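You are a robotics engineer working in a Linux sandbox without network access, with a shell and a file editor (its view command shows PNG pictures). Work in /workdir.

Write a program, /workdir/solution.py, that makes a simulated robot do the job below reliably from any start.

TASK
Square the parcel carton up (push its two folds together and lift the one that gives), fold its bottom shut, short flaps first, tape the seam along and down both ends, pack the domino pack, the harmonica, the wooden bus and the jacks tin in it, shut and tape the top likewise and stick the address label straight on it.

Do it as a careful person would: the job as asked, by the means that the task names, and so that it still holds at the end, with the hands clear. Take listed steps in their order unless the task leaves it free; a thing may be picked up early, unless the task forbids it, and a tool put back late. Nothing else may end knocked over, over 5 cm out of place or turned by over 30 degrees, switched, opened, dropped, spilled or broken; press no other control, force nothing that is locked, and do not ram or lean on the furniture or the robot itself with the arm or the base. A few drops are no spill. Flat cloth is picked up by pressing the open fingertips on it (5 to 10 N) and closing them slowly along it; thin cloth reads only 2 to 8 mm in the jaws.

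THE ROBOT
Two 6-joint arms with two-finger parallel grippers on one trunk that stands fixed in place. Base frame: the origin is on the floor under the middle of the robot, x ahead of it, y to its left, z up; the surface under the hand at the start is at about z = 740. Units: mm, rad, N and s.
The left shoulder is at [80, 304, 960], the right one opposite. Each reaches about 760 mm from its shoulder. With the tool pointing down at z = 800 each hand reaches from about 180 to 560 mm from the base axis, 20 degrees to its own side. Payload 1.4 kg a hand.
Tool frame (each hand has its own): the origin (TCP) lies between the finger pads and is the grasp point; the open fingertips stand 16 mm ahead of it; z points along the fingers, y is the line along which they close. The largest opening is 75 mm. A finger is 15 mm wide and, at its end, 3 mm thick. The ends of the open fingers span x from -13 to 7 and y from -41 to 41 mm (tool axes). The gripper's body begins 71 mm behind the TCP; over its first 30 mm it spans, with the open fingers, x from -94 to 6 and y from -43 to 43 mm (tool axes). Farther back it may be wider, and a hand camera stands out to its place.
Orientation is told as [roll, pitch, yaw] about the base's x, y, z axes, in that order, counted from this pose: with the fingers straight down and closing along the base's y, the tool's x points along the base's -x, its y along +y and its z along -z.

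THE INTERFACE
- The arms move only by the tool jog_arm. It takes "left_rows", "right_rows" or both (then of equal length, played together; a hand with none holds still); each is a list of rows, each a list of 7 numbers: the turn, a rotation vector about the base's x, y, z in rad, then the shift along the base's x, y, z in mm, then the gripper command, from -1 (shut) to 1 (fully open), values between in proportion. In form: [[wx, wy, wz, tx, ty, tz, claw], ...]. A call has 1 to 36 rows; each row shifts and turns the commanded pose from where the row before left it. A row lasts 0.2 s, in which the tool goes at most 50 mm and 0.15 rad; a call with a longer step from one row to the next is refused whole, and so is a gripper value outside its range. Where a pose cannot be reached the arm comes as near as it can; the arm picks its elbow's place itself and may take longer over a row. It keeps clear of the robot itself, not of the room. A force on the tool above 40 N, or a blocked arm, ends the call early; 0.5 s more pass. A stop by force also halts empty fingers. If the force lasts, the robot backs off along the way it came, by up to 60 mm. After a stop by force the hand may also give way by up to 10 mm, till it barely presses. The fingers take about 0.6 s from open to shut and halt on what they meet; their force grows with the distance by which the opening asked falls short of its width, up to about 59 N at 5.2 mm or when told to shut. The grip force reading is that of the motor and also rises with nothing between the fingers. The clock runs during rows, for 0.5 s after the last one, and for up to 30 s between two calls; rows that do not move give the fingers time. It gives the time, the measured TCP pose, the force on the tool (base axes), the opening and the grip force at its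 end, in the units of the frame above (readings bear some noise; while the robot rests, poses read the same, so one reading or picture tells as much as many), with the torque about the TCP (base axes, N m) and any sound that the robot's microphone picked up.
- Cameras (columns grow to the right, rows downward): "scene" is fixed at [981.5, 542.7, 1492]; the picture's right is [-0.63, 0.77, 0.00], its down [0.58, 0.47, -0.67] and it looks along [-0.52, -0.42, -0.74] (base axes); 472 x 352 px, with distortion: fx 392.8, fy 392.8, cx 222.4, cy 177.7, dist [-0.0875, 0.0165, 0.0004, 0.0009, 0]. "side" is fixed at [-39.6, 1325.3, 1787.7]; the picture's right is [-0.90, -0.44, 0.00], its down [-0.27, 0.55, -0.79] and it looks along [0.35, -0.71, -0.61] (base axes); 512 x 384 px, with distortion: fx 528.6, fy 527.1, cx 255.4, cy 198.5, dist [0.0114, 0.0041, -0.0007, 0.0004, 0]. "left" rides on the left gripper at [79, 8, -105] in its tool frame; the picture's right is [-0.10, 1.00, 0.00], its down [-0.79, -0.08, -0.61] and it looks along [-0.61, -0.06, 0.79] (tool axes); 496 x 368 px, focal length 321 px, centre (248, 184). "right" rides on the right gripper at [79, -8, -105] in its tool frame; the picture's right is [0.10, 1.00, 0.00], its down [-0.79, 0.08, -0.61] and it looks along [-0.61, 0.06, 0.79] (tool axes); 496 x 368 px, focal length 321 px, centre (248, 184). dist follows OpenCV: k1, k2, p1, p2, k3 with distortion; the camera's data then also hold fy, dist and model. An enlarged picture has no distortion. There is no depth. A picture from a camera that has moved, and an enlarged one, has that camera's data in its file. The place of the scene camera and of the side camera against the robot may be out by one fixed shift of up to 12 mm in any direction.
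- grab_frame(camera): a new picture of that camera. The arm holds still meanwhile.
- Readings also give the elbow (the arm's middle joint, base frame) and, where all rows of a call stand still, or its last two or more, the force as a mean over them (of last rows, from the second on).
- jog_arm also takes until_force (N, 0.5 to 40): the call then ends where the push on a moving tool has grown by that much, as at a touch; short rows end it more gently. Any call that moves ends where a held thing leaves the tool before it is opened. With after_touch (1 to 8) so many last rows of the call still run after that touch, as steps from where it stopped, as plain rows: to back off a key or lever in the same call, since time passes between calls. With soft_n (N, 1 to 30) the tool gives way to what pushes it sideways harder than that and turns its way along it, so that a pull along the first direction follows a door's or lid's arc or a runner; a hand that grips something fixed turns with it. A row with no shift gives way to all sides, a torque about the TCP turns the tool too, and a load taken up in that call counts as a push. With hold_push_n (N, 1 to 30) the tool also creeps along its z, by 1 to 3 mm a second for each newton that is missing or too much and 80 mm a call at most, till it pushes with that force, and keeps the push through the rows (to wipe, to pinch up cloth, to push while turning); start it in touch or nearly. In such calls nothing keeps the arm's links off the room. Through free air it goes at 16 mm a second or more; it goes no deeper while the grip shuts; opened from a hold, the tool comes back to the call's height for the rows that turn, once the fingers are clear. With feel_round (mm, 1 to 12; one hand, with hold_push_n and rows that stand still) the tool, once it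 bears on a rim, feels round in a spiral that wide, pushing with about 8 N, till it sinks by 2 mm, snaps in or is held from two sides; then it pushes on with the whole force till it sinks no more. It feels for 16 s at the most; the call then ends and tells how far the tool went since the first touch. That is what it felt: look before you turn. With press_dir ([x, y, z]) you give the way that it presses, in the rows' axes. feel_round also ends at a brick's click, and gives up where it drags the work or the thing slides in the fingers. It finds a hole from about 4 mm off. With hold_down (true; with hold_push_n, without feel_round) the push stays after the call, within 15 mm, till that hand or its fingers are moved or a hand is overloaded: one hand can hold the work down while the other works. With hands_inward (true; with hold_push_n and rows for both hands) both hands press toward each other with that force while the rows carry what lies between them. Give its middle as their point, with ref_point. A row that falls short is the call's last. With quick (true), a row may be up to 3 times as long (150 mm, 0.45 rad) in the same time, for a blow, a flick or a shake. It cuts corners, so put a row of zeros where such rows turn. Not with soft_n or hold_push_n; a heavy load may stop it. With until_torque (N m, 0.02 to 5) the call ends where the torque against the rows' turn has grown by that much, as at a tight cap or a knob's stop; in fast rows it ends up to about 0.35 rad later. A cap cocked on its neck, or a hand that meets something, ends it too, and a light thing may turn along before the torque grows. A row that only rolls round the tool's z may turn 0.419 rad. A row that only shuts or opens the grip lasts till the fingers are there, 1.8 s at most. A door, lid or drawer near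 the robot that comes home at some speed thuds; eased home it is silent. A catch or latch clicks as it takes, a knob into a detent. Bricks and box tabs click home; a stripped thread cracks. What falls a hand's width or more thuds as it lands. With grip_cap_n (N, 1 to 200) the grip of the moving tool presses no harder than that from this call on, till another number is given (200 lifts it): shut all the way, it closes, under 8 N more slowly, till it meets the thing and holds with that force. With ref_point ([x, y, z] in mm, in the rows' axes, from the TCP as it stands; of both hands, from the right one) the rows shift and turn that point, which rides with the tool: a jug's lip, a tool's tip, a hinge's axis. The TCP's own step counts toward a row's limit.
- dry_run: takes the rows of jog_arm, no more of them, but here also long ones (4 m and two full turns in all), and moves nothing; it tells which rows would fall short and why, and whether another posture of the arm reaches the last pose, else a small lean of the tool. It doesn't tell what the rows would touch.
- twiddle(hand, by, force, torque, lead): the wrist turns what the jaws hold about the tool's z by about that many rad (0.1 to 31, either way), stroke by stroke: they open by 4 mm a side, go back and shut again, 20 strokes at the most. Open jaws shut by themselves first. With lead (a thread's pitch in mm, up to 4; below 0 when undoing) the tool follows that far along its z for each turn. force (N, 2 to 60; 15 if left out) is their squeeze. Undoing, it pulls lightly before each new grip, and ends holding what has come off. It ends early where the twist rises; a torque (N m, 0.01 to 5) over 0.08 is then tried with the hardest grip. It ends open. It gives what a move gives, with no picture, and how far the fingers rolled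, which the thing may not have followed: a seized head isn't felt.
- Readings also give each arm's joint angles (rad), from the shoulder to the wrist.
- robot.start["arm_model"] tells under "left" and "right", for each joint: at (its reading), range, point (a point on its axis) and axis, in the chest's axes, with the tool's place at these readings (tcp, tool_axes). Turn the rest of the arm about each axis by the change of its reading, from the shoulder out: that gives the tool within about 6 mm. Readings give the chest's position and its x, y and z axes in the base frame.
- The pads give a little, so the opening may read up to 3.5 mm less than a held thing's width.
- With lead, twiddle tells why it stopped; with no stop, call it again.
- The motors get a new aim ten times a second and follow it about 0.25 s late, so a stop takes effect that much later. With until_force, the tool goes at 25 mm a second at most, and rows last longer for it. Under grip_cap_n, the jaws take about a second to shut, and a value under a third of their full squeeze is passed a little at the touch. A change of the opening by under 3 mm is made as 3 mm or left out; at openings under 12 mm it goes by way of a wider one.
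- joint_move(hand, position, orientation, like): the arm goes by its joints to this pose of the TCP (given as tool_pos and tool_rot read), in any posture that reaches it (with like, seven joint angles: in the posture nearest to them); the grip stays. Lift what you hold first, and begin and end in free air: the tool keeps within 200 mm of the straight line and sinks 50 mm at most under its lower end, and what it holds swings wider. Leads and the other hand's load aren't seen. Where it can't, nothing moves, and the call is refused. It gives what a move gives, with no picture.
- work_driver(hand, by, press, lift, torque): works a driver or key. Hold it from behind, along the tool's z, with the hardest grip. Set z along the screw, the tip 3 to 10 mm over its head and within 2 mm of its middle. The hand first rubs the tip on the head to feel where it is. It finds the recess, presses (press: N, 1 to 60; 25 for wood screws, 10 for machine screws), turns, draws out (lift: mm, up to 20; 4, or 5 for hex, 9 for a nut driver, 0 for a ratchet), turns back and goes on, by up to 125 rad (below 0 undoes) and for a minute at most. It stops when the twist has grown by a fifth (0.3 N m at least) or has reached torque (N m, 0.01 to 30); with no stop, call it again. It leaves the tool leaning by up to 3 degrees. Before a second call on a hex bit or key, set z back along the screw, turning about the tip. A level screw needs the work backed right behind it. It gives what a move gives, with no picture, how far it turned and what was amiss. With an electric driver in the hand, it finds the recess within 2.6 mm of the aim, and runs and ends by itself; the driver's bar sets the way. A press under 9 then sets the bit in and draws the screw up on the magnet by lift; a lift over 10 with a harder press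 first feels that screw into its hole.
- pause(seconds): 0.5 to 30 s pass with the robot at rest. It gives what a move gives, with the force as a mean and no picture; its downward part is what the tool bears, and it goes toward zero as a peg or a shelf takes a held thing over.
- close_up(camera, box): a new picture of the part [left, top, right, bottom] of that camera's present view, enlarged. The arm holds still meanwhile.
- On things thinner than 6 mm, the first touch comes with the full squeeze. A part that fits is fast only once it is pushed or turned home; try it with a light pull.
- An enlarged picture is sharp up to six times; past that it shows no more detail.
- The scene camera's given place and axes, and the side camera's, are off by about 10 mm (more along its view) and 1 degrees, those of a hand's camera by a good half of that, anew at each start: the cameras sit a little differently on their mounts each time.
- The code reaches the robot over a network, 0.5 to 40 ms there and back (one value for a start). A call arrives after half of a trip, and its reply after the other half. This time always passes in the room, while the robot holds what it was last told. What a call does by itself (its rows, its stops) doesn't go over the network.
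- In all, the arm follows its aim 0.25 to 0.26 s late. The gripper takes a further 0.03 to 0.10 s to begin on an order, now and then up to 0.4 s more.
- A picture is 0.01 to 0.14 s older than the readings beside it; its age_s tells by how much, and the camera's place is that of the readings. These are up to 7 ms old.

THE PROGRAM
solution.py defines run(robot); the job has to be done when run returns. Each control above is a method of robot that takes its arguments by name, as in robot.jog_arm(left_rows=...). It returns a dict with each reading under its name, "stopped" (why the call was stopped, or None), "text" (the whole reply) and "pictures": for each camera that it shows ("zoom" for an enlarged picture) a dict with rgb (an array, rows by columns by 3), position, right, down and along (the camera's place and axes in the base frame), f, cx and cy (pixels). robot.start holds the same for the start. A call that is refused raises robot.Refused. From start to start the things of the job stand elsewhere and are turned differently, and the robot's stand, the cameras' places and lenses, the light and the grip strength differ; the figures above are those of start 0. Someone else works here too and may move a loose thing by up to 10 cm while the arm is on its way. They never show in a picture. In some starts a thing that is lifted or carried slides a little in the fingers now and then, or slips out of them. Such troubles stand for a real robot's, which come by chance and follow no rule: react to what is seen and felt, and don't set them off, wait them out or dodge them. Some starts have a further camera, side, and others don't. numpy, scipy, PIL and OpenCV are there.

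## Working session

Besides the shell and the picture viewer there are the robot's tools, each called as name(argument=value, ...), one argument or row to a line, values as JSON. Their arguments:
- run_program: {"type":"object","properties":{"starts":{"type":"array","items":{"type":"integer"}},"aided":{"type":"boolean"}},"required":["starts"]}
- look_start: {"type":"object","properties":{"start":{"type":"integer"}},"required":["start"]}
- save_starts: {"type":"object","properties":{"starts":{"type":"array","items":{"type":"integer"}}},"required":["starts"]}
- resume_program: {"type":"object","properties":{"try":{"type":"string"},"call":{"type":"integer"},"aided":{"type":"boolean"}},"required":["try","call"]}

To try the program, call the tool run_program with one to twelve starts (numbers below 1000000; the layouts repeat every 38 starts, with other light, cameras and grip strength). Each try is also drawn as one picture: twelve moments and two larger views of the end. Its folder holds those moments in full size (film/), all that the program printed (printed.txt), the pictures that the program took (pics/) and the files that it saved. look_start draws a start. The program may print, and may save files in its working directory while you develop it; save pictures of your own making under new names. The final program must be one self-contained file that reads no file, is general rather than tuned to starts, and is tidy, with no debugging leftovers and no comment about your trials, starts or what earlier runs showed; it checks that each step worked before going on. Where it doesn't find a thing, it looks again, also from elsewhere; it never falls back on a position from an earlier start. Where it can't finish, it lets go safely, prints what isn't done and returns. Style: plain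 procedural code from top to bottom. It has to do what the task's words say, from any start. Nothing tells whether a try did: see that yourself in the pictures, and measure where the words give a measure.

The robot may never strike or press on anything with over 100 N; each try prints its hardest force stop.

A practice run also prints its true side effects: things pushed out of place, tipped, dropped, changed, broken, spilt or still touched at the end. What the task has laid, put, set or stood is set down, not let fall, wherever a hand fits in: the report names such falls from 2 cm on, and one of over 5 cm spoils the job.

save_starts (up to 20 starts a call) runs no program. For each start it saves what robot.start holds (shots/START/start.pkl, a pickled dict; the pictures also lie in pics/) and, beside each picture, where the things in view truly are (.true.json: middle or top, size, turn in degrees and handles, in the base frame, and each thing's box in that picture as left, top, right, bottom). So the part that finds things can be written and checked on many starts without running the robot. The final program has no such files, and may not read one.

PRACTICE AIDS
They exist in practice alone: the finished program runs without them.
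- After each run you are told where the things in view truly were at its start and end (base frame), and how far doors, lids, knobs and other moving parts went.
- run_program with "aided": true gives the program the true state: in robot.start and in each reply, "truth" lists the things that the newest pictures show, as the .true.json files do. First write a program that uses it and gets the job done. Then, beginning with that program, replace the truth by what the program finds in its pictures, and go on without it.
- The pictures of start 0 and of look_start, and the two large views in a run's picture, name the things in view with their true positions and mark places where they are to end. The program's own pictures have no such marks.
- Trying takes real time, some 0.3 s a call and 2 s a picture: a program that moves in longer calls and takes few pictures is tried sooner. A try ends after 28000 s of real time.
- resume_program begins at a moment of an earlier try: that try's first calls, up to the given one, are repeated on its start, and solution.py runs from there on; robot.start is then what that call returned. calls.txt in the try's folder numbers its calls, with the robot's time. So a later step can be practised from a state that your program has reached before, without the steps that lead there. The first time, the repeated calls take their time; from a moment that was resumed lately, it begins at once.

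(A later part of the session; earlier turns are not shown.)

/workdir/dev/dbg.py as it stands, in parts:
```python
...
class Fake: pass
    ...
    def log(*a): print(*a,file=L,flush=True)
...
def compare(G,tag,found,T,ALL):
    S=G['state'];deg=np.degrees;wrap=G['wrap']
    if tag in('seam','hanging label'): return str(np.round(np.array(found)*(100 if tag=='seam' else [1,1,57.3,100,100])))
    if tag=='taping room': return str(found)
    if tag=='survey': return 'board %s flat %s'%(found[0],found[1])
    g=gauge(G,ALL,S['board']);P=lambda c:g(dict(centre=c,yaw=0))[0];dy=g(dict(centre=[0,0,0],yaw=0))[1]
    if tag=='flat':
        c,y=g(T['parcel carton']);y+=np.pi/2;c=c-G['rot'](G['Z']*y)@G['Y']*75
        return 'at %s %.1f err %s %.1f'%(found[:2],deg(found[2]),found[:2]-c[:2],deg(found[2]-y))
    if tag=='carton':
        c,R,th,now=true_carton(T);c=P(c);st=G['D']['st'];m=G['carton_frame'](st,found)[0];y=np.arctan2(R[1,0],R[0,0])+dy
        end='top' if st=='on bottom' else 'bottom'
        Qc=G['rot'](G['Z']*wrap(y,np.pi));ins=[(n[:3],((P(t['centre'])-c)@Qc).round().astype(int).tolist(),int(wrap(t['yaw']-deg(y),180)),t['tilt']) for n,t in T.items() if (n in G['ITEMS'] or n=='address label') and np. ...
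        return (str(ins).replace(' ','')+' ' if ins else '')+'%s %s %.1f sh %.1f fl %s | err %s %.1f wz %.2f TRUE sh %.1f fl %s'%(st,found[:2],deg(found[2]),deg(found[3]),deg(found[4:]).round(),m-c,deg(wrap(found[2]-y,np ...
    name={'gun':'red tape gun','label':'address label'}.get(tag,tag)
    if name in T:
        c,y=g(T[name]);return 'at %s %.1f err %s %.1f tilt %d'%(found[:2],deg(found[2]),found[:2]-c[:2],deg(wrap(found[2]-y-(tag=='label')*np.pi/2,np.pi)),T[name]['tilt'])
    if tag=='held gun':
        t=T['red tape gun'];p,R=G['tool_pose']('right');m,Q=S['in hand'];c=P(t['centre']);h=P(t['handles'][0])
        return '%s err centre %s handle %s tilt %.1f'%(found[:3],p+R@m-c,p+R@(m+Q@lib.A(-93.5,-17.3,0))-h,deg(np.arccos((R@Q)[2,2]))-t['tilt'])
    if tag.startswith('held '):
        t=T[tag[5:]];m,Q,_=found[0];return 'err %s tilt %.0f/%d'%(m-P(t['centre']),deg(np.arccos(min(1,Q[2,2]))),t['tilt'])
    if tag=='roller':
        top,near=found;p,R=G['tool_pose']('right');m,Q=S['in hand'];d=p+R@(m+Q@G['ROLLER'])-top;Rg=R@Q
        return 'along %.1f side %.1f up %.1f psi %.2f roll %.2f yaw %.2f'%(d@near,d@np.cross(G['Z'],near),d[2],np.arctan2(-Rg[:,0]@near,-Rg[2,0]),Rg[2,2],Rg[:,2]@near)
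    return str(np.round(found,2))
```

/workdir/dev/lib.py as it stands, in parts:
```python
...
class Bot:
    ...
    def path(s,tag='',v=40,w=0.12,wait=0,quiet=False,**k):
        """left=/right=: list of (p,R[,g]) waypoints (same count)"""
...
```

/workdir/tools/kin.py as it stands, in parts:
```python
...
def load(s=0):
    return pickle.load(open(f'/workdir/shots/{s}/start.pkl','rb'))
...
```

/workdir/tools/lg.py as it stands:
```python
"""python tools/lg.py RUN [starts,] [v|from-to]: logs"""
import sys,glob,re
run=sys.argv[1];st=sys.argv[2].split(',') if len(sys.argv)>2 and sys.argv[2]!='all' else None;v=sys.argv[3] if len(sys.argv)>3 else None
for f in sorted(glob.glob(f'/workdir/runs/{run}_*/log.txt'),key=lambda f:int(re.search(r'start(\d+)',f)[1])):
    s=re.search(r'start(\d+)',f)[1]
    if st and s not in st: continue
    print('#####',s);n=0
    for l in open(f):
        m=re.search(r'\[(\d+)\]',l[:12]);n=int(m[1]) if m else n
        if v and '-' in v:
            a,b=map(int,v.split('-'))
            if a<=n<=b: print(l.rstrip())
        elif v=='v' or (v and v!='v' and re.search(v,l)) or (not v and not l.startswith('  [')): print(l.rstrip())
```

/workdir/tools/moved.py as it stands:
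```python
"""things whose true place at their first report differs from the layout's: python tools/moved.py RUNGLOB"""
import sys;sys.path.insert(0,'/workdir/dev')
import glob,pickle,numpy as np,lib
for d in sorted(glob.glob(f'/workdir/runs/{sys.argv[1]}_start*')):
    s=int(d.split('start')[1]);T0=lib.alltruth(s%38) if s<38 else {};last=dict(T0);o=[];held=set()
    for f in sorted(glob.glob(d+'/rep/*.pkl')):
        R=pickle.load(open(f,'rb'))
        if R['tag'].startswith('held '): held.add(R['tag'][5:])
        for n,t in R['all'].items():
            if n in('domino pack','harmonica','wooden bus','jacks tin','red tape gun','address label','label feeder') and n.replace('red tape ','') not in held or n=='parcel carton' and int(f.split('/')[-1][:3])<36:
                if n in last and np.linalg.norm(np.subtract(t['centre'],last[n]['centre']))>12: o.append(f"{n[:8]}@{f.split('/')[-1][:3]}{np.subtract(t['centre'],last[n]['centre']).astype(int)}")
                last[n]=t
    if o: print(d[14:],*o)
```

```bash
cd /workdir; cat tools/ov.py | head -60; python3 tools/ov.py 2 1 096_start93:147 096_start93:149 096_start95:155 096_start99:340; grep -h "held gun" runs/09[3-6]*/log.txt | awk '{print}' | sed 's/err centre/ /' | cut -c1-100 | python3 -c "
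import sys,re,numpy as np
R=[]
for l in sys.stdin:
    n=[float(x) for x in re.findall(r'-?\d+\.?\d*',l)]
    R.append(n[:11])
R=np.array([r for r in R if len(r)==11]);print(len(R))
np.set_printoptions(suppress=True,precision=1)
print(np.percentile(R[:,2:8],[0,2,10,50,90,98,100],axis=0))
print(R[(np.abs(R[:,2])>4)|(R[:,4]>3.5)|(R[:,4]<-2)|(np.abs(R[:,7])>6)][:,:8])
"
```

```text
"""python tools/ov.py cols scale RUN_START:CALL[:i,j] ... : views of reports with the found solid"""
import sys;sys.path.insert(0,'/workdir/dev');sys.path.insert(0,'/workdir/tools')
from dbg import *;from mont import mont
G=load();ims=[];lab=[]
for a in sys.argv[3:]:
    a=a.split(':');r,s=a[0].split('_')
    for f in sorted(glob.glob(f'/workdir/runs/{r}_start{s}/rep/{int(a[1]):03d}_*.pkl')):
        R=pickle.load(open(f,'rb'));S=R['state'];G['state'].update(S);t=R['tag'];fd=R['found']
        for i,v in enumerate(R['views']):
            if len(a)>2 and str(i) not in a[2].split(','): continue
            v=fat(G,v);p,Q=v['tool']
            sol={'carton':lambda:G['carton_solid'](S['carton'][0],fd),'flat':lambda:G['flat_solid'](*fd),'gun':lambda:G['lying_gun'](*fd),'label':lambda:G['label_solid'](*fd),
                 'held gun':lambda:G['gun_solid'](p+Q@S['in hand'][0],Q@S['in hand'][1])}.get(t,lambda:G['item_solid'](t,*fd) if t in G['ITEMS'] else fd if isinstance(fd,list) else [])()
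            ims.append(overlay(G,v,[sol] if not os.environ.get('RAW') else []));lab.append(f'{s}:{a[1]} {v["hand"]} {t} {R["q"]:.2f}')
mont(ims,'/workdir/v/a.png',int(sys.argv[1]),float(sys.argv[2]),lab)
135
[[-17.5  -2.4  -3.6  -2.4  -4.1  -1.4]
 [-12.7  -1.9  -2.1  -1.8  -3.5  -0.8]
 [ -2.6  -1.1  -0.8  -0.1  -1.9  -0.1]
 [ -0.3   0.9   1.7   3.5   1.1   1.1]
 [  1.8   3.1   4.    6.    4.4   4.4]
 [  3.9   4.1   6.9   7.    5.9   9.5]
 [ 11.    4.3   7.7   8.1   6.9  11.8]]
[[190.    0.9  -2.    0.4   4.4   5.4   1.9  -0.4]
 [399.    0.9  -0.3   0.3   4.2   2.3   3.    0.1]
 [451.    0.9  -2.6  -0.3   4.1   4.4   2.9  -0.7]
 [156.    0.9   2.3   3.1   7.6   3.8  -2.8   2.8]
 [152.    0.9   3.1   2.6   5.3   2.8   4.1   2.5]
 [375.    0.9   1.1   1.2   3.6   3.7   1.8   0.4]
 [148.    0.9  -0.6   0.5   3.9   6.    4.6   1.6]
 [355.    1.   -1.6   0.2  -2.6   0.3   1.9   2.6]
 [406.    0.9  -1.6   0.3  -2.4   0.4   2.    3. ]
 [226.    0.9  -5.3   0.5   1.1   5.8   1.1   0.1]
 [159.    0.9   1.7  -1.3   1.7   3.9  -0.1   9.2]
 [161.    0.9   1.6  -1.5   2.1   3.5   1.7   8.8]
 [389.    0.8   0.4   1.6   3.6   1.9   1.3   0.2]
 [177.    0.9   4.4   1.7   3.1   0.9   5.3   7.2]
 [369.    0.5 -17.4   3.1   2.7  -0.6   2.1   0.2]
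 [399.    0.5  -4.5   1.6   5.5  -0.1   3.    0.4]
 [429.    0.5 -17.5   2.5   3.2   1.9   2.5   0.7]
 [352.    0.9   0.9   0.9   7.1   2.8  -3.6   1.4]
 [161.    0.7  10.9   1.3  -3.6  -1.7   0.3  -0.4]
 [158.    0.9   0.8  -2.1   7.7   5.8  -3.7   8.5]
 [160.    0.9   1.1  -2.3   2.    3.1   2.7   8.8]
 [364.    0.9   0.3  -1.8   1.3   3.5   0.8   9.2]
 [366.    0.9   0.3  -1.7   1.5   2.6   3.3   7.7]
 [154.    0.9  -0.3   1.8   5.3   3.2   2.5   2.3]
 [229.    0.9  -3.6   3.8   6.8   7.1   1.1  -0.6]
 [231.    0.9  -5.7   4.2   2.7   3.8   6.7  -1.2]
 [445.    0.9  -4.3   3.1   6.1   6.3   2.   -1.4]
 [147.    0.9 -12.5   1.5  -0.9   2.3   6.9   1.1]
 [149.    0.9  -0.7   1.   -0.5  -2.    5.6  10.9]
 [206.    0.9 -13.    1.5  -0.8   3.7   6.2   0.5]
 [208.    0.9   0.1   1.8  -0.7  -2.4   4.8  11.8]
 [340.    0.9   1.2   0.2   4.7   6.9  -0.9   1.4]
 [340.    0.9  -0.4   0.9   3.7   4.8   4.3  -0.2]
 [150.    0.9   0.3   3.6   6.7   5.9  -1.8   2.8]
 [359.    0.9  11.    3.9   2.3  -0.1  -1.5  10.2]
 [361.    0.9  -2.6   3.4   3.9   3.3   3.4   1.5]
 [136.    0.9  -0.4   1.5   4.1   5.1   2.4   2.7]
 [328.    0.9   0.9   1.2   3.8   4.6   1.2   2.6]]Traceback (most recent call last):
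  File "/workdir/tools/ov.py", line 15, in <module>
    mont(ims,'/workdir/v/a.png',int(sys.argv[1]),float(sys.argv[2]),lab)
    ~~~~^^^^^^^^^^^^^^^^^^^^^^^^^^^^^^^^^^^^^^^^^^^^^^^^^^^^^^^^^^^^^^^^
  File "/workdir/tools/mont.py", line 11, in mont
    h=max(i.shape[0] for i in ims);w=max(i.shape[1] for i in ims)
ValueError: max() iterable argument is empty
```

View /workdir/v/a.png

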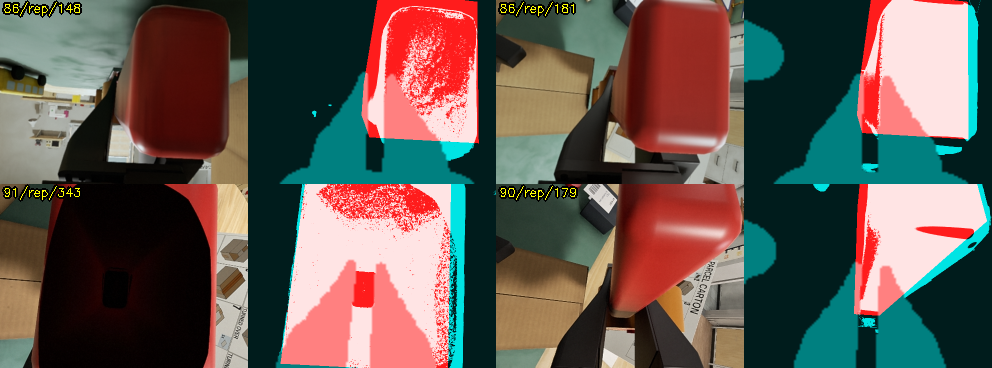

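```bash
cd /workdir; python3 tools/ov.py 3 0.66 096_93:147 096_93:149 096_95:155 096_93:137 096_93:141 096_95:149; python3 tools/lg.py 096 93 137-165 | cut -c1-200; sed -n 1,175p src/p4_things.py
```

```text
##### 93
[137] gun q0.85 [ 488.4 -334.2    0. ]
  [138] r r [ 460. -349.  824.] F[ 2. -0.  0.] w54.7
  [139] r r [ 453. -353.  826.] F[ 2. -0. -0.] w54.7
  [140] r r [ 452. -353.  812.] F[0. 0. 1.] w54.7
[141] gun q0.59 at [ 487.8 -335.9] 1.3 err [-2.3  0.1] 0.2 tilt 0
  [142] r r [ 452. -353.  764.] F[-0.  1.  1.] w54.7
  [143] r r [ 453. -352.  765.] F[ 1. -0.  1.] w21.7
  [144] r r [ 438. -352.  831.] F[-0.  0. -7.] w21.7
  [145] r r [ 513. -105. 1106.] F[-4.  0. -7.] w21.7
  [146] r r [ 466.  -69. 1107.] F[-2. -2. -4.] w21.7
[147] held gun q0.91 [-12.5   1.5  -0.9] err centre [2.3 6.9 1.1] handle [2.5 7.5 1.1] tilt -0.4
  [148] r r [ 508.  -55. 1047.] F[-1.  0. -4.] w21.7
[149] held gun q0.91 [-0.7  1.  -0.5] err centre [-2.   5.6 10.9] handle [-1.7  6.9 11.7] tilt -1.0
  [150] r r [ 506.  -55. 1044.] F[ 5. -0. -3.] w21.7
  [151] r r [ 507.  -56. 1048.] F[-4.  0. -5.] w21.7
  [152] r r [ 497.  -58. 1044.] F[11.  2. -1.] w21.7
[152] roller q0.00 along -123.0 side -2.7 up -40.9 psi 0.37 roll -0.02 yaw 0.01
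  [153] r r [ 485.  -61. 1084.] F[ 4.  0. -4.] w21.7
[153] roller q0.00 along -121.1 side -1.0 up 1.2 psi 0.43 roll -0.01 yaw 0.00
  [154] r r [ 423.  -79. 1075.] F[ 5. -0.  4.] w21.7  heard: rip
[154] roller q0.00 along -101.9 side 13.3 up 11.5 psi 0.72 roll 0.05 yaw 0.00
  [155] l l [ 345. -106.  941.] F[ 1. -2. -2.] w74.9
  [156] l l [420. -35. 923.] F[-1.  1.  2.] w0.0  heard: rip
  [157] l l [417. -32. 913.] F[-2.  2. 20.] w0.0
  [158] r r [ 217. -118. 1054.] F[ 3. -2.  1.] w22.0
  [159] r r [ 217. -118. 1054.] F[ 2. -0.  2.] w22.0
[159] roller q0.00 along 83.5 side 13.4 up 7.7 psi 0.90 roll 0.05 yaw 0.02
  [160] r r [ 195. -121. 1031.] F[-2. -2.  6.] w21.7
[160] roller q0.00 along 81.2 side 3.7 up 7.6 psi 1.09 roll 0.06 yaw -0.04
  [161] r r [ 233. -108. 1058.] F[-5. -2.  6.] w21.7
[161] roller q0.00 along 68.6 side -7.2 up 7.6 psi 0.87 roll 0.02 yaw -0.07
  [162] r r [ 248. -103. 1067.] F[-5. -2.  8.] w21.7
[162] roller q0.00 along 66.2 side -14.0 up 7.3 psi 0.77 roll -0.01 yaw -0.08
  [163] r r [ 262.  -98. 1075.] F[-5. -4. 11.] w21.7
[163] roller q0.00 along 64.2 side -21.6 up 7.2 psi 0.68 roll -0.05 yaw -0.10
  [164] r r [ 171. -120. 1107.] F[-0. -0. -5.] w21.7
[164] roller q0.00 along 142.7 side -6.8 up 48.1 psi 0.79 roll -0.02 yaw -0.02
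  [165] l l [421. -34. 961.] F[ 0. -1. -1.] w0.0


# ---------------------------------------------------------------- finding things

# Ranges of log(red / green), log(blue / green) and log brightness, counted from the carton's colour.
COLOURS = {"card": ((-0.06, 0.15), (-0.2, 0.06), (-9, 0.3)), "shaded card": ((-0.04, 0.6), (-0.7, 0.06), (-9, -0.45)),
           "board": ((-0.8, -0.33), (0.08, 0.42), (-9, 9)),
           "wood": ((-0.2, -0.04), (0.03, 0.22), (-0.3, 9)), "blue": ((-9, -0.35), (0.55, 9), (-9, 9)),
           "red": ((0.2, 9), (0.0, 9), (-9, 9)), "deep red": ((0.7, 9), (-9, 9), (-9, 9)),
           "yellow": ((-0.35, -0.03), (-9, -0.1), (-9, 9)),
           "lit yellow": ((-0.35, -0.17), (-9, 0.17), (0.25, 9)), "deep yellow": ((-0.35, 0.18), (-9, -0.65), (-9, 9)),
           "tape": ((-9, 9), (-9, -0.25), (-9, 9)),
           "orange": ((0.0, 9), (-9, -0.12), (-9, 9)), "steel": ((-0.3, -0.12), (0.19, 0.5), (-1.5, 9)),
           "white": ((-0.34, -0.12), (0.24, 0.55), (0.0, 9)), "black": ((-0.36, -0.1), (0.27, 0.7), (-9, -0.5))}
# The things to pack: their size, the colours of their upper part, and that part's size.
ITEMS = {"domino pack": (vec(90, 46, 28), ["blue"], vec(90, 46, 28)), "jacks tin": (vec(52, 52, 28), ["red"], vec(52, 52, 28)),
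         "wooden bus": (vec(80, 32, 30), ["yellow", "lit yellow", "deep yellow"], vec(79, 25, 24)),
         "harmonica": (vec(102, 28, 20), ["steel"], vec(90, 25, 5))}
FEEDER, LABEL = vec(118, 120, 75), vec(100, 76, 0.4)
ROLL, ROLLER, ROLLER_RADIUS, GUN_HALF_WIDTH = vec(38, 11, 0), vec(142, -51, 0), 11.5, 29
CORNERS = vec(*[(i, j, k) for i in (-1, 1) for j in (-1, 1) for k in (-1, 1)])


def silhouette(view, solid):
    """1 where the picture would show the solid."""
    middles, Rs, halves = stack(solid)
    pixels, depths = project(view, middles[:, None] + (CORNERS * halves[:, None]) @ Rs.transpose(0, 2, 1))
    mask = np.zeros(view["free"].shape, np.uint8)
    for corners in (pixels[depths.min(1) > 15] * 16).astype(np.int32):
        cv2.fillConvexPoly(mask, cv2.convexHull(corners), 1, cv2.LINE_8, 4)
    return mask


def log_colours(view):
    red, green, blue = np.log(cv2.GaussianBlur(view["rgb"], (3, 3), 0.6) + 6).transpose(2, 0, 1)
    return np.dstack([red - green, blue - green, green])


def learn_colours(views, flat, board):
    """Each camera's colour of card, and how strongly it tells the board from that."""
    for hand in HANDS:
        on_card, on_board = [], []
        for view in (view for view in views if view["hand"] == hand):
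            colours, free, card = log_colours(view), view["free"] > 0.9, silhouette(view, flat) > 0
            on_card.append(colours[free & card])
            on_board.append(colours[free & ~card & (silhouette(view, board) > 0) & (warmth(view) < 0)])
        card = np.median(np.vstack(on_card), 0)
        strength = norm((np.median(np.vstack(on_board), 0) - card)[:2]) / 0.55
        state["colour"][hand] = card, vec(strength, strength, 1)


def coloured(view, names):
    """From 0 to 1, how well each pixel has one of these colours."""
    if "tints" not in view:
        card, strength = state["colour"][view["hand"]]
        view["tints"] = ((log_colours(view) - card) / strength).astype(np.float32)
    fits = []
    for name in names:
        low, high = np.array(COLOURS[name], np.float32).T
        fits.append(np.minimum(view["tints"] - low, high - view["tints"]).min(2))
    return np.clip(np.max(fits, 0) / 0.05 + 0.5, 0, 1)


def signal(view, own, around=("board", "wood"), hidden_by=()):
    """1 on a thing's own colours, -1 on those round it, 0 where the picture does not tell."""
    inside = coloured(view, own)
    image = (inside - coloured(view, around) * (1 - inside)) * view["free"]
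    covering = [box for name in hidden_by for box in state["solids"].get(name, [])]
    return image * (1 - cv2.dilate(silhouette(view, covering), np.ones((5, 5)))) if covering else image


def covered(views, images, solid):
    """The sum of the views' images over the solid's silhouettes."""
    masks = [silhouette(view, solid) for view in views]
    return sum(cv2.mean(image, mask)[0] * cv2.countNonZero(mask) for image, mask in zip(images, masks))


def likeness(views, signals, solid):
    """The signals' mean on the solid: near 1 where it is truly there."""
    return covered(views, signals, solid) / (covered(views, [view["free"] for view in views], solid) + 300)


def fit_shape(views, signals, shape, guess, spread, rounds=16):
    """The figures for which shape(figures) covers most of the signals, and their likeness."""
    chance, size = np.random.default_rng(0), len(guess)
    middle, scatter, best = np.zeros(size), np.eye(size), np.zeros(size)
    for _ in range(rounds):
        trials = np.vstack([best, chance.multivariate_normal(middle, scatter, 8 * size + 16)])
        worth = [covered(views, signals, shape(guess + trial * spread)) - 3 * trial @ trial for trial in trials]
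        elite = trials[np.argsort(worth)[::-1][:len(trials) // 5]]
        scatter = 0.35 * scatter + 0.65 * (elite - middle).T @ (elite - middle) / len(elite)
        middle, best = elite.mean(0), elite[0]
    figures = guess + middle * spread
    return figures, likeness(views, signals, shape(figures))


def search_map(views, signals, z, half, near=None):
    """The best place and yaw, on or just off the board, for a level rectangle at height z."""
    x, y, _ = state["board"]
    grid = ground_grid((x - 290, x + 260), (y - 560, y + 560), z, 4)
    if near is not None:
        grid = ground_grid((near[0] - 190, near[0] + 190), (near[1] - 190, near[1] + 190), z, 4)
    total, count = evidence(views, signals, grid)
    inside = (np.abs(grid[..., :2] - (x - 25, y)) < BOARD_HALF[:2] + (15, 50)).all(-1)
    return best_rectangle((total / (count + 0.7) + 0.25) * inside - 0.25, grid, half, 8, np.arange(0, np.pi, 0.15))


def item_shape(name, middle, R, part=0):
    """A thing as a solid: all of it, or with part = 2 its coloured part."""
    half = ITEMS[name][part] / 2
    middle = middle + R[:, 2] * (ITEMS[name][0][2] / 2 - half[2])
    return drum(middle, R, half[0], half[2]) if name == "jacks tin" else [(middle, R, half)]


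def item_solid(name, x, y, yaw, part=0):
    """A thing that lies on the board, or on the table beside it."""
    beyond = (np.abs((vec(x, y) - state["board"][:2]) @ rot(Z * state["board"][2])[:2, :2]) - BOARD_HALF[:2]).max()
    ground = BOARD_TOP - np.interp(beyond, (-3, 15), (0, 2 * BOARD_HALF[2]))
    return item_shape(name, vec(x, y, ground + ITEMS[name][0][2] / 2), rot(Z * yaw), part)


def gun_solid(middle, R, nose=True):
    """The tape gun: x runs from the handle to the roller, z along the roller."""
    solid = [(middle + R @ vec(x, -17.5, 0), R, vec(21.5, 11.5, 16)) for x in (-131.5, -88.5, -45.5)]
    solid += drum(middle + R @ ROLL, R, 54, 25)
    if nose:
        solid += [(middle + R @ vec(112, -36, 0), R @ rot(Z * -0.5), vec(42, 18, GUN_HALF_WIDTH)),
                  (middle + R @ ROLL, R, vec(22, 22, GUN_HALF_WIDTH))]
    return solid


def lying_gun(x, y, yaw, nose=True):
    return gun_solid(vec(x, y, BOARD_TOP + GUN_HALF_WIDTH), rot(Z * yaw), nose)


def feeder_solid(x, y, yaw):
    return [(vec(x, y, BOARD_TOP + FEEDER[2] / 2), rot(Z * yaw), FEEDER / 2)]


def label_solid(x, y, yaw, z=BOARD_TOP + FEEDER[2]):
    return [(vec(x, y, z), rot(Z * yaw), LABEL / 2)]


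def see_item(name, views, near=None):
    size, colours, seen = ITEMS[name]
    signals = [signal(view, colours, hidden_by=("gun", "feeder", "label", "carton")) for view in views]
    guess = search_map(views, signals, BOARD_TOP + size[2], seen[:2] / 2, near)
    figures, quality = fit_shape(views, signals, lambda f: item_solid(name, *f, 2), guess, vec(5, 5, 0.12))
    solid = item_solid(name, *figures, 2)
    wider = [(middle, R, half + vec(14, 14, 0)) for middle, R, half in solid]
    rim, rim_area = (covered(views, images, wider) - covered(views, images, solid)
                     for images in (signals, [view["free"] for view in views]))
    return figures, quality * (rim < -0.14 * rim_area)


def see_gun(views):
    def signals(own, around=("board", "wood")):
        return [signal(view, own, around, ["carton"]) for view in views]

    hub = search_map(views, [a + 0.6 * b for a, b in zip(signals(["orange"], ["board"]), signals(["red"], ["wood"]))],
                     BOARD_TOP + 54, vec(47, 47))
    yaws = np.arange(-np.pi, np.pi, 0.04)
    handles = vec(*hub[:2], BOARD_TOP + 45) + np.array([[rot(Z * yaw) @ vec(x, -28, 0) for x in range(-185, -70, 8)]
                                                        for yaw in yaws])
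    total, count = evidence(views, signals(["red"]), handles)
    yaw = yaws[(total / (count + 0.7)).sum(1).argmax()]
    guess = vec(*(hub[:2] - (rot(Z * yaw) @ ROLL)[:2]), yaw)
    return fit_shape(views, signals(["red", "orange"]), lambda f: lying_gun(*f, nose=False), guess, vec(6, 6, 0.06))


def see_label(views):
    signals = [signal(view, ["white"], ["board", "wood", "black"]) for view in views]
    guess = search_map(views, signals, BOARD_TOP + FEEDER[2], LABEL[:2] / 2)
    figures, quality = fit_shape(views, signals, lambda f: label_solid(*f), guess, vec(4, 4, 0.08))
    return vec(*figures[:2], wrap(figures[2], np.pi)), quality
```

View /workdir/v/a.png

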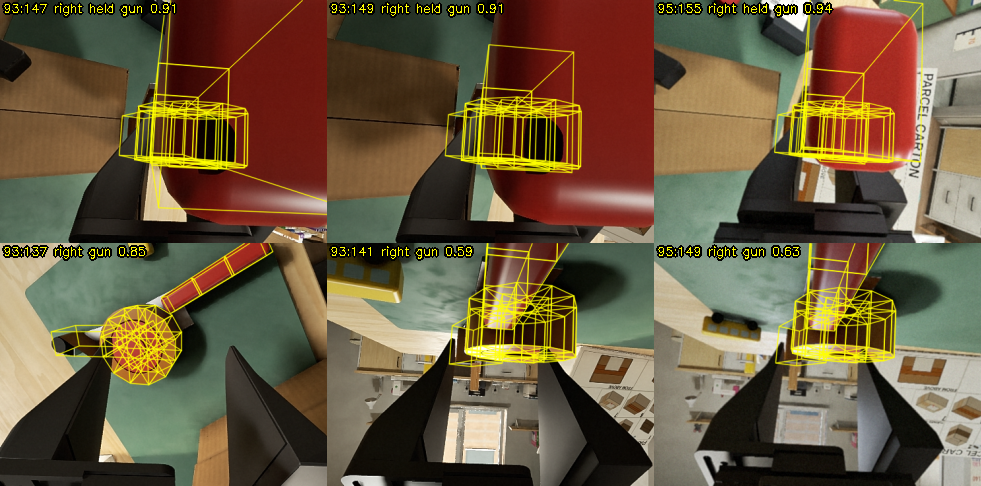

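```bash
cd /workdir; cat > /tmp/hg.py <<'E'
import sys,glob,pickle,re,os;sys.path.insert(0,'/workdir/dev')
from dbg import *
G=load();rows=[]
for f in sorted(glob.glob('/workdir/runs/09[2-6]*/rep/*held_gun.pkl')):
    R=pickle.load(open(f,'rb'));S=R['state'];m,Q=S['in hand']
    tilt=np.arcsin(abs(Q[2,0]));n=int(os.path.basename(f)[:3]);run=f.split('/')[3]
    l=[x for x in open(f'/workdir/runs/{run}/log.txt') if x.startswith(f'[{n}] held gun')]
    if not l: continue
    v=[float(x) for x in re.findall(r'-?\d+\.?\d*',l[0])]
    if len(v)<8: continue
    rows.append((round(tilt,2),run,n,*v[1:8]))
rows.sort()
for r in rows:
    if abs(r[4])>3.5 or abs(r[9])>5: print(r)
import collections;print(collections.Counter(round(r[0]*20)/20 for r in rows))
E
timeout 200 python3 /tmp/hg.py; cat dev/feas.py | head -90
```

```text
(np.float64(0.15), '094_start90', 161, 0.71, 10.9, 1.3, -3.6, -1.7, 0.3, -0.4)
(np.float64(0.7), '092_start45', 139, 0.96, -10.2, 0.6, 0.3, 0.2, -5.7, 1.1)
(np.float64(0.8), '093_start72', 226, 0.93, -5.3, 0.5, 1.1, 5.8, 1.1, 0.1)
(np.float64(0.8), '094_start76', 159, 0.93, 1.7, -1.3, 1.7, 3.9, -0.1, 9.2)
(np.float64(0.8), '094_start76', 161, 0.92, 1.6, -1.5, 2.1, 3.5, 1.7, 8.8)
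(np.float64(0.8), '094_start79', 177, 0.93, 4.4, 1.7, 3.1, 0.9, 5.3, 7.2)
(np.float64(0.8), '094_start86', 148, 0.45, 3.7, 2.6, 1.7, -1.4, 2.4, 0.2)
(np.float64(0.8), '094_start86', 369, 0.46, -17.4, 3.1, 2.7, -0.6, 2.1, 0.2)
(np.float64(0.8), '094_start86', 399, 0.45, -4.5, 1.6, 5.5, -0.1, 3.0, 0.4)
(np.float64(0.8), '094_start86', 429, 0.5, -17.5, 2.5, 3.2, 1.9, 2.5, 0.7)
(np.float64(0.8), '096_start76', 158, 0.91, 0.8, -2.1, 7.7, 5.8, -3.7, 8.5)
(np.float64(0.8), '096_start76', 364, 0.93, 0.3, -1.8, 1.3, 3.5, 0.8, 9.2)
(np.float64(0.8), '096_start76', 366, 0.93, 0.3, -1.7, 1.5, 2.6, 3.3, 7.7)
(np.float64(0.8), '096_start90', 229, 0.95, -3.6, 3.8, 6.8, 7.1, 1.1, -0.6)
(np.float64(0.8), '096_start90', 445, 0.95, -4.3, 3.1, 6.1, 6.3, 2.0, -1.4)
(np.float64(0.8), '096_start93', 147, 0.91, -12.5, 1.5, -0.9, 2.3, 6.9, 1.1)
(np.float64(0.8), '096_start93', 149, 0.91, -0.7, 1.0, -0.5, -2.0, 5.6, 10.9)
(np.float64(0.8), '096_start93', 206, 0.89, -13.0, 1.5, -0.8, 3.7, 6.2, 0.5)
(np.float64(0.8), '096_start93', 208, 0.87, 0.1, 1.8, -0.7, -2.4, 4.8, 11.8)
(np.float64(0.8), '096_start95', 205, 0.95, -3.6, 0.9, -0.4, 4.8, -0.4, -1.0)
(np.float64(0.8), '096_start97', 359, 0.94, 11.0, 3.9, 2.3, -0.1, -1.5, 10.2)
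(np.float64(0.85), '096_start90', 231, 0.94, -5.7, 4.2, 2.7, 3.8, 6.7, -1.2)
(np.float64(0.86), '096_start76', 160, 0.93, 1.1, -2.3, 2.0, 3.1, 2.7, 8.8)
Counter({0.8: 120, 0.85: 6, 0.55: 3, 0.6: 2, 0.7: 2, 0.75: 2, 0.15: 1, 0.65: 1})
"""offline: run the steps with a perfect robot on the true layouts; report reach and clearance"""
import sys;sys.path.insert(0,'/workdir/dev')
from drv import *;import lib,traceback,os
def setup(s):
    G=load();S=G['state'];T=lib.alltruth(s);H=G['HANDS'];vec=G['vec']
    r0=pickle.load(open(f'/workdir/shots/{s}/start.pkl','rb'));r0={k:v for k,v in r0.items() if k!='pictures'}
    class Rb: start=r0;Refused=KeyError
    G['begin'](Rb);E,B,F=pickle.load(open('/workdir/dev/cache_0.pkl','rb'))
    for h in H:
        k=pickle.load(open(f'/workdir/shots/0/start.pkl','rb'))['pictures'][h];r=pickle.load(open(f'/workdir/shots/0/start.pkl','rb'))
        p,R=vec(*r[h+'_tool_pos']),lib.Rrpy(r[h+'_tool_rot']);S['mount'][h]=R.T@(k['position']-p),R.T@G['axes'](k['right'],k['down'],k['along'])
    b=T['packing board'];c=T['parcel carton'];yaw=np.radians(c['yaw']+90);cc=vec(*c['centre'])-G['rot'](G['Z']*yaw)@G['Y']*75
    B=vec(*b['centre'][:2],np.radians(b['yaw']+90));xy=lambda n,d=0:vec(*T[n]['centre'][:2],np.radians(T[n]['yaw']+d))
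    lab=xy('address label',90) if 'address label' in T else vec(B[0]+68,B[1]+310,0)
    S['board']=B;G['furnish'](vec(*cc[:2],yaw),xy('red tape gun'),lab)
    S['items']={}
    for n in G['ITEMS']:
        G['note_item'](n,xy(n) if n in T else vec(*(B[:2]+{'domino pack':(-130,420),'wooden bus':(20,-430),'jacks tin':(-30,300),'harmonica':(-130,270)}[n]),.3))
    W={};S['reading']=dict(r0,text='',stopped=None)
    def note(k,v,what):
        if v<W.get(k,(1e9,))[0]: W[k]=(v,what)
    def command(name,**kw):
        r=S['reading']
        if name!='jog_arm': return r
        P={h:G['read_pose'](h) for h in H};n=len(next(v for k,v in kw.items() if 'rows' in k))
        for i in range(n):
            for h in H:
                if h+'_rows' in kw:
                    w=np.array(kw[h+'_rows'][i]);P[h]=P[h][0]+w[3:6],G['rot'](w[:3])@P[h][1];S['opening'][h]=o=(w[6]+1)*37.5
                    assert np.linalg.norm(w[:3])<=.15 and np.linalg.norm(w[3:6])<=50
                    r[h+'_grip_width']=o if o>0 else S.get("width",3)
            if i%2==0 or i==n-1:
                Q={h:G['joints_for'](h,*P[h]) for h in H};Bl={h:G['arm_balls'](h,Q[h][0],G['tool_balls'](h)) for h in H}
                note('gap',G['balls_gap'](*Bl.values()),'')
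                for h in H:
                    if h+'_rows' not in kw: continue
                    note('ik',Q[h][1]*100,h[0]+str(int(np.minimum(Q[h][0]-G['JOINT_LOW'],G['JOINT_HIGH']-Q[h][0]).argmin())))
                    note('trunk',G['own_room'](h,Q[h][0],Bl[h]),h[0])
                    for k,sol in S['solids'].items():
                        if k not in('carton','table',S.get('touch'),S.get('touch')=='label' and 'feeder'): note('room',(G['distances'](Bl[h][4:,:3],G['stack'](sol))-Bl[h][4:,3]).min(),h[0]+':'+k[:5]+':'+[f.name for f in traceback.extract_stack() if 'src/p' in f.filename and f.name not in('play','move')][-1]+str(P[h][0][2].round()))
        S['heard']+='rip'
        for h in H: r[h+'_tool_pos']=P[h][0];r[h+'_tool_rot']=lib.rpy_of(P[h][1])
        W['rows']=(W.get('rows',(0,))[0]+n,'');return r
    def see_carton(*a,**k):
        m=G['carton_frame'](*S['carton'])[0];G['look']({h:m+G['Z']*25 for h in H},450,1.2);return S['carton'][1]
    def see_flat():
        G['look']({h:vec(*G['flat_place']()[:2],749)+G['Y']*60*G['SIDE'][h] for h in H},360,1.0,1.2);return G['flat_place']()
    def find_gun():
        G['look']({'right':vec(*S['gun'][:2],749)},330,0,1.3);S['width']=22;S['touch']='gun';return S['gun']
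    def see_item(n,v,near=None): S['width']=G['ITEMS'][n][0][1];S['touch']=n;return S['items'][n].copy(),1
    def see_label(v): S['touch']='label';return S['label'],1
    G.update(see_item=see_item,see_label=see_label,measure_held=lambda n:0,gun_still_there=lambda:1,seam_taped=lambda:1,print=lambda *a:0,signal=lambda *a:0,fit_shape=lambda v,s,sh,g,sp:(g,1))
    bw=G['best_way']
    def best_way(n,f):
        w=bw(n,f);note('grasp',G['room_at_item'](n,G['item_grasp'](n,f,*w),G['obstacles']([n])),n[:4]);return w
    G['best_way']=best_way
    sa=G['set_aside']
    def set_aside(n): a=S['items'][n];w=S['way'];sa(n);W['aside %s %s %s>%s'%(n[:4],np.round(w,1),(a-S['board'])[:2].round(),((S['items'][n]-S['board'])*[1,1,10]).round())]=(-1,'')
    G['set_aside']=set_aside
    fr=G['find_route'];jl=G['joint_line']
    def find_route(*a):
        n=[0]
        def j(*b): n[0]+=1;return jl(*b)
        G['joint_line']=j;r=fr(*a);note('tries',-n[0]//3,'');return r
    G.update(find_route=find_route,command=command,report=lambda *a:0,snapshot=lambda h:None,see_carton=see_carton,see_flat=see_flat,find_gun=find_gun,follow_gun=lambda:0,sheet_signal=lambda *a:0,signal=lambda *a,**k:0,fit_shape=lambda v,s,sh,g,*a:(g,1),likeness=lambda *a:1)
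    return G,S,W,T
def go(s,patch=None,last=99):
    G,S,W,T=setup(s);o=f"{s} {S['board'][:2].round()}";t=time.time()
    if patch: patch(G)
    for name,step in G['STEPS'][1:last]:
        W.clear();S['width']=3;S['touch']=None
        try: step()
        except RuntimeError as e: o+=f'\n   FAIL {name}: {e} @{traceback.extract_tb(e.__traceback__)[2].name}';break
        bad=[f'{k} {v:.0f}{w}' for k,(v,w) in W.items() if v<dict(grasp=4,ik=3,gap=6,trunk=0,room=3,rows=0,tries=-100).get(k,0)]
        bad=[b for b in bad if 'aside' not in b or os.environ.get('ASIDE')]
        if bad: o+=f' | {name[-12:]}: '+' '.join(bad)
    return o
if __name__=='__main__':
    from multiprocessing import Pool
    for o in Pool(2).imap(go,[int(a) for a in sys.argv[1:]] or range(38)): print(o,flush=True)
```

```bash
cd /workdir; for s in 76 86 90 92 94 96 97 98; do echo "== $s"; grep -h "roller q" runs/096_start$s/log.txt | sed -E 's/\[([0-9]+)\] roller q0.00 along (\S+) side (\S+) up (\S+) psi (\S+).*/\1:(\2 \3 \4)/' | tr '\n' ' '; echo; done; python3 tools/lg.py 096 95 162-171 | cut -c1-260; python3 tools/lg.py 096 90 190-200 | cut -c1-200;  python3 tools/moved.py "096*" | tail -30
```

```text
== 76
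163:(-121.7 -2.0 -38.4) 164:(-122.2 0.4 3.3) 165:(-92.0 6.5 13.0) 170:(92.2 -2.9 12.9) 171:(81.8 0.7 12.1) 172:(62.1 -4.1 13.0) 173:(51.8 -7.3 15.3) 174:(43.6 -11.5 15.0) 175:(142.1 -1.2 48.1) 369:(-121.6 -2.5 -40.0) 370:(-123.6 -0.8 3.4) 371:(-85.1 -2.2 12.9) 376:(93.9 -5.8 15.4) 377:(126.7 -0.7 -39.1) 378:(127.1 -0.7 -39.2) 379:(144.7 -1.8 48.7) 
== 86
156:(-125.7 -0.2 -40.3) 157:(-122.0 -0.4 5.9) 158:(-76.7 -1.1 9.7) 163:(97.9 -4.9 9.7) 164:(122.2 0.8 -34.7) 165:(122.7 -1.6 -34.4) 166:(143.1 -9.4 53.4) 346:(-123.7 0.2 -40.9) 347:(-122.6 2.1 4.2) 348:(-82.3 1.4 8.2) 353:(93.4 0.8 11.5) 354:(121.6 4.0 -37.7) 355:(121.4 3.2 -38.2) 356:(140.0 0.5 47.3) 
== 90
182:(-120.6 -3.0 -42.4) 183:(-120.3 1.1 -0.2) 184:(-82.7 0.9 7.0) 189:(95.0 -1.1 9.9) 190:(126.9 0.3 -42.0) 191:(127.8 -0.9 -41.3) 192:(141.9 -0.1 46.4) 234:(-120.7 0.1 -43.5) 235:(-121.0 2.1 0.3) 236:(-84.9 2.5 9.2) 241:(92.3 0.1 9.0) 242:(127.1 -1.3 -44.3) 243:(127.4 -0.3 -42.5) 244:(140.5 -3.8 48.6) 450:(-120.7 -1.3 -39.1) 451:(-120.4 0.8 4.2) 452:(-78.9 0.9 9.0) 457:(94.6 1.5 10.5) 458:(125.1 1.0 -38.8) 459:(126.2 2.4 -38.7) 460:(143.4 1.6 47.7) 
== 92
142:(-122.1 -3.2 -40.0) 143:(-122.5 0.4 0.4) 144:(-86.4 -0.5 9.8) 149:(94.2 -1.5 9.2) 150:(126.0 2.1 -45.7) 151:(126.0 1.0 -45.1) 152:(138.6 -2.8 46.7) 330:(-118.7 -4.0 -41.5) 331:(-120.1 -0.6 3.0) 332:(-80.5 -1.3 8.1) 337:(97.7 -3.8 10.4) 338:(124.7 1.1 -40.5) 339:(126.0 0.2 -40.4) 340:(142.8 -1.6 47.3) 
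== 94
153:(-122.5 -3.2 -37.8) 154:(-122.2 -1.5 3.3) 155:(-86.1 -1.2 13.4) 160:(93.6 -2.8 13.8) 161:(84.5 -2.9 11.9) 162:(64.0 -9.8 15.1) 163:(55.3 -13.0 14.9) 164:(52.0 -17.9 14.3) 165:(138.7 -6.7 54.7) 345:(-121.5 -1.8 -40.5) 346:(-122.2 2.0 2.7) 347:(-80.8 0.9 8.3) 352:(93.2 0.4 11.2) 353:(124.2 -0.2 -37.3) 354:(123.7 2.7 -38.4) 355:(143.7 2.2 46.6) 
== 96
153:(-123.6 -0.3 -39.0) 154:(-120.7 -2.4 5.7) 155:(-78.2 -3.1 8.7) 160:(96.5 -3.4 10.1) 161:(124.6 -0.3 -39.5) 162:(125.2 -1.2 -37.5) 163:(139.6 -6.6 52.4) 343:(-123.4 0.4 -40.2) 344:(-122.1 2.5 4.0) 345:(-77.5 2.5 8.2) 350:(95.7 1.3 11.9) 351:(123.7 5.2 -35.5) 352:(123.6 4.9 -35.7) 353:(143.9 3.3 48.2) 
== 97
155:(-121.8 -0.2 -38.6) 156:(-122.6 3.5 2.9) 157:(-80.0 1.0 9.8) 162:(96.1 0.9 8.9) 163:(125.0 5.0 -41.4) 164:(126.2 3.5 -40.2) 165:(142.2 -3.1 49.9) 364:(-122.6 0.4 -39.6) 365:(-122.3 2.5 4.8) 366:(-79.7 3.2 8.8) 371:(93.5 1.9 11.0) 372:(122.2 7.4 -39.8) 373:(123.6 4.2 -39.4) 374:(138.6 0.5 51.3) 
== 98
141:(-124.2 -1.3 -41.3) 142:(-122.2 -2.6 3.8) 143:(-81.4 -3.0 8.5) 148:(98.1 -5.1 8.8) 149:(122.9 0.2 -40.1) 150:(123.2 -1.1 -40.4) 151:(145.1 -6.1 48.6) 331:(-122.6 -1.2 -39.9) 332:(-124.1 2.6 1.9) 333:(-79.8 0.8 9.0) 338:(94.7 -0.8 12.2) 339:(123.4 2.9 -39.0) 340:(123.2 5.5 -39.2) 341:(143.4 3.3 48.0) 
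##### 95
  [162] r r [ 423.  -79. 1087.] F[2. 0. 5.] w21.8  heard: rip, rip
[162] roller q0.00 along -79.9 side -0.6 up 6.6 psi 0.65 roll 0.00 yaw -0.01
  [163] l l [ 365. -112.  935.] F[ 1. -2.  0.] w74.3  left hand out of reach, approached as far as the arm can: row 9 (row 9: the arm would meet the other arm; short by 7.0 mm and 0.0 rad)
  [164] l l [ 365. -113.  935.] F[-1.  1. -1.] w0.0  left hand out of reach, approached as far as the arm can: row 1 (row 1: the arm would meet the other arm; short by 17.0 mm and 0.105 rad)
  [165] l l [ 365. -113.  935.] F[ 1. -1.  0.] w0.0  left hand out of reach, approached as far as the arm can: row 1 (row 1: the arm would meet the other arm; short by 11.0 mm and 0.105 rad)
  [166] l l [ 365. -113.  935.] F[ 1. -1.  0.] w0.0  left hand out of reach, approached as far as the arm can: row 1 (row 1: the arm would meet the other arm; short by 15.0 mm and 0.105 rad)
  [167] l l [ 365. -113.  935.] F[ 1. -2.  0.] w0.0  left hand out of reach, approached as far as the arm can: row 1 (row 1: the arm would meet the other arm; short by 16.0 mm and 0.105 rad)
!! [167] Could not tape the bottom: a pose is out of reach tape:115 tape_seam:175 move:380 play:362 play:362 play:362 play:364 require:24
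  [168] l l [ 364. -113.  936.] F[ 1. -2.  1.] w30.0
  [169] l l [ 339. -146.  973.] F[ 1. -2. -0.] w30.0  left hand out of reach, approached as far as the arm can: row 4 (row 4: joint 4 at its end (1 is at the shoulder); short by 10.0 mm and 0.052 rad)
  [170] l l [ 334. -148.  992.] F[-1.  1.  0.] w30.0  left hand out of reach, approached as far as the arm can: row 1 (row 1: joint 4 at its end (1 is at the shoulder); short by 4.0 mm and 0.0 rad)
!! [170] Could not free the left hand: a pose is out of reach <lambda>:224 draw_back:193 move:380 play:362 play:364 require:24
  [171] r r [ 423.  -79. 1087.] F[1. 0. 4.] w21.8
##### 90
  [190] r r [ 175. -122. 1018.] F[-3. -2. -2.] w21.8
[190] roller q0.00 along 126.9 side 0.3 up -42.0 psi 0.87 roll 0.02 yaw -0.02
  [191] r r [ 211. -108. 1044.] F[-7. -1. -6.] w21.8  heard: rip, snap
[191] roller q0.00 along 127.8 side -0.9 up -41.3 psi 0.61 roll 0.00 yaw -0.01
  [192] r r [ 170. -122. 1115.] F[-1. -0. -5.] w21.8
[192] roller q0.00 along 141.9 side -0.1 up 46.4 psi 0.79 roll 0.02 yaw -0.02
  [193] l l [409.   7. 964.] F[-0.  0. -1.] w0.0
  [194] l l [ 343.  391. 1050.] F[-0.  0. -1.] w0.0
  [195] r r [ 304. -237.  896.] F[-2.  1. -4.] w21.8
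  [196] r r [ 313. -268.  815.] F[ 1. -0. -3.] w21.8
  [197] r r [ 313. -268.  790.] F[ 2. -0. -2.] w21.8 stopped in row 3 (right hand): the force on the tool passed its limit at 51 N (the readings are from after the stop) (hand on the robot's body); th
!! [197] Could not tape the bottom: stopped in row 3 (right hand): the force on the tool passed its limit at 51 N (the readings are from after the stop) (hand on the robot's body); the commanded pose 
  [198] l l [ 343.  391. 1050.] F[ 1. -1. -0.] w30.0
  [199] l l [ 330.  386. 1158.] F[ 0. -0.  0.] w30.0
  [200] r r [ 313. -268.  790.] F[ 3.  1. -0.] w21.8
096_start76 harmonic@056[117 209   2] harmonic@220[ -19 -502    7] wooden b@239[-244  165    0] wooden b@255[ 17 203   4] domino p@275[  61 -418    7] jacks ti@296[ -55 -353   35] domino p@306[26 11  0] harmonic@306[58 49  0] wooden b@306[ -5 -33   0] jacks ti@306[23 13  0] domino p@324[  0 -74   0] harmonic@324[ -28 -110    0] wooden b@324[ 25 -34   0] jacks ti@324[  1 -76   0] address @404[-160 -181  121] address @423[  11 -245 -101]
096_start79 harmonic@057[ 22 270   0] harmonic@214[  -6 -506    8] wooden b@234[-184  179    0]
096_start86 harmonic@211[  30 -360    7] wooden b@230[-69 406   6] domino p@252[ 106 -486    7] jacks ti@273[ -17 -402   35] domino p@283[23 15  0] harmonic@283[54 53  0] wooden b@283[ -7 -30   0] jacks ti@283[18 16  0] domino p@301[  5 -69   0] harmonic@301[ -21 -105    0] wooden b@301[ 30 -29   0] jacks ti@301[  8 -71   0] address @380[-131 -181  123] address @399[  16 -238 -103]
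096_start90 red tape@171[40  3  0] harmonic@290[ 199 -358    7] wooden b@311[50 31  0] wooden b@334[ 54 402   4] domino p@355[ 163 -489    7] jacks ti@375[  76 -382   35] domino p@385[28  9  0] harmonic@385[58 49  0] wooden b@385[ -6 -34   0] jacks ti@385[22 14  0] domino p@403[ -1 -60   0] harmonic@403[-28 -97   0] wooden b@403[ 27 -17   0] jacks ti@403[  3 -62   0] address @486[ -16 -182  121] address @504[  10 -210 -101]
096_start92 harmonic@198[   7 -252    7] wooden b@218[-135  555    4] domino p@237[ -26 -335    7] jacks ti@257[-138 -377   35] domino p@267[ 17 -17   0] harmonic@267[51 26  0] wooden b@267[-20 -68   0] jacks ti@267[ 14 -15   0] domino p@285[  5 -60   0] harmonic@285[ -22 -100    0] wooden b@285[ 33 -14   0] jacks ti@285[  7 -62   0] address @366[-159 -177  119] address @385[  14 -116  -99]
096_start94 harmonic@211[ 142 -263    7] wooden b@232[ 66 562   9] domino p@252[ 163 -332    7] jacks ti@272[  39 -370   35] domino p@282[ 25 -19   0] harmonic@282[57 22  0] wooden b@282[-15 -67   0] jacks ti@282[ 21 -18   0] domino p@300[  4 -57   0] harmonic@300[-22 -95   0] wooden b@300[ 38 -10   0] jacks ti@300[  9 -56   0] address @381[ -50 -179  119] address @400[  20 -112  -99]
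096_start95 harmonic@058[121 169   0]
096_start96 harmonic@209[ 168 -338    7] wooden b@228[-17 445   4] domino p@248[  84 -469    7] jacks ti@269[  48 -351   35] domino p@279[21 11  0] harmonic@279[46 50  0] wooden b@279[-13 -33   0] jacks ti@279[11  9  0] domino p@297[ -3 -74   0] harmonic@297[ -23 -110    0] wooden b@297[ 24 -34   0] jacks ti@297[  4 -72   0] address @378[ -59 -177  120] address @396[  14 -212 -100]
096_start97 harmonic@211[ 126 -402    7] wooden b@231[ -9 393   4] domino p@253[ 121 -485    7] jacks ti@271[-24  62   0] jacks ti@289[  46 -431   35] domino p@299[18  9  0] harmonic@299[49 49  0] wooden b@299[-17 -31   0] jacks ti@299[11 12  0] domino p@317[  5 -69   0] harmonic@317[ -24 -106    0] wooden b@317[ 36 -32   0] jacks ti@317[ 11 -72   0] address @398[ -73 -180  122] address @417[  15 -235 -102]
096_start98 harmonic@197[ 122 -305    7] wooden b@218[ 22 496   7] domino p@238[  49 -418   13] jacks ti@258[  11 -270   35] domino p@268[24  9  0] harmonic@268[59 45  0] wooden b@268[-12 -36   0] jacks ti@268[15 10  0] domino p@286[  1 -86   0] harmonic@286[ -26 -120    0] wooden b@286[ 26 -46   0] jacks ti@286[  8 -87   0] address @367[-102 -178  119] address @387[  17 -170  -99]
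096_start99 harmonic@057[104 146   0] harmonic@214[  37 -219    7] wooden b@234[-52 581   4] domino p@253[  19 -302    7] jacks ti@272[ -86 -329   35] domino p@282[ 18 -53   0] harmonic@282[57 -4  0] wooden b@282[ -18 -101    0] jacks ti@282[ 14 -46   0] domino p@300[14 -8  0] harmonic@300[-15 -52   0] wooden b@300[40 35  0] jacks ti@300[ 18 -13   0]
```

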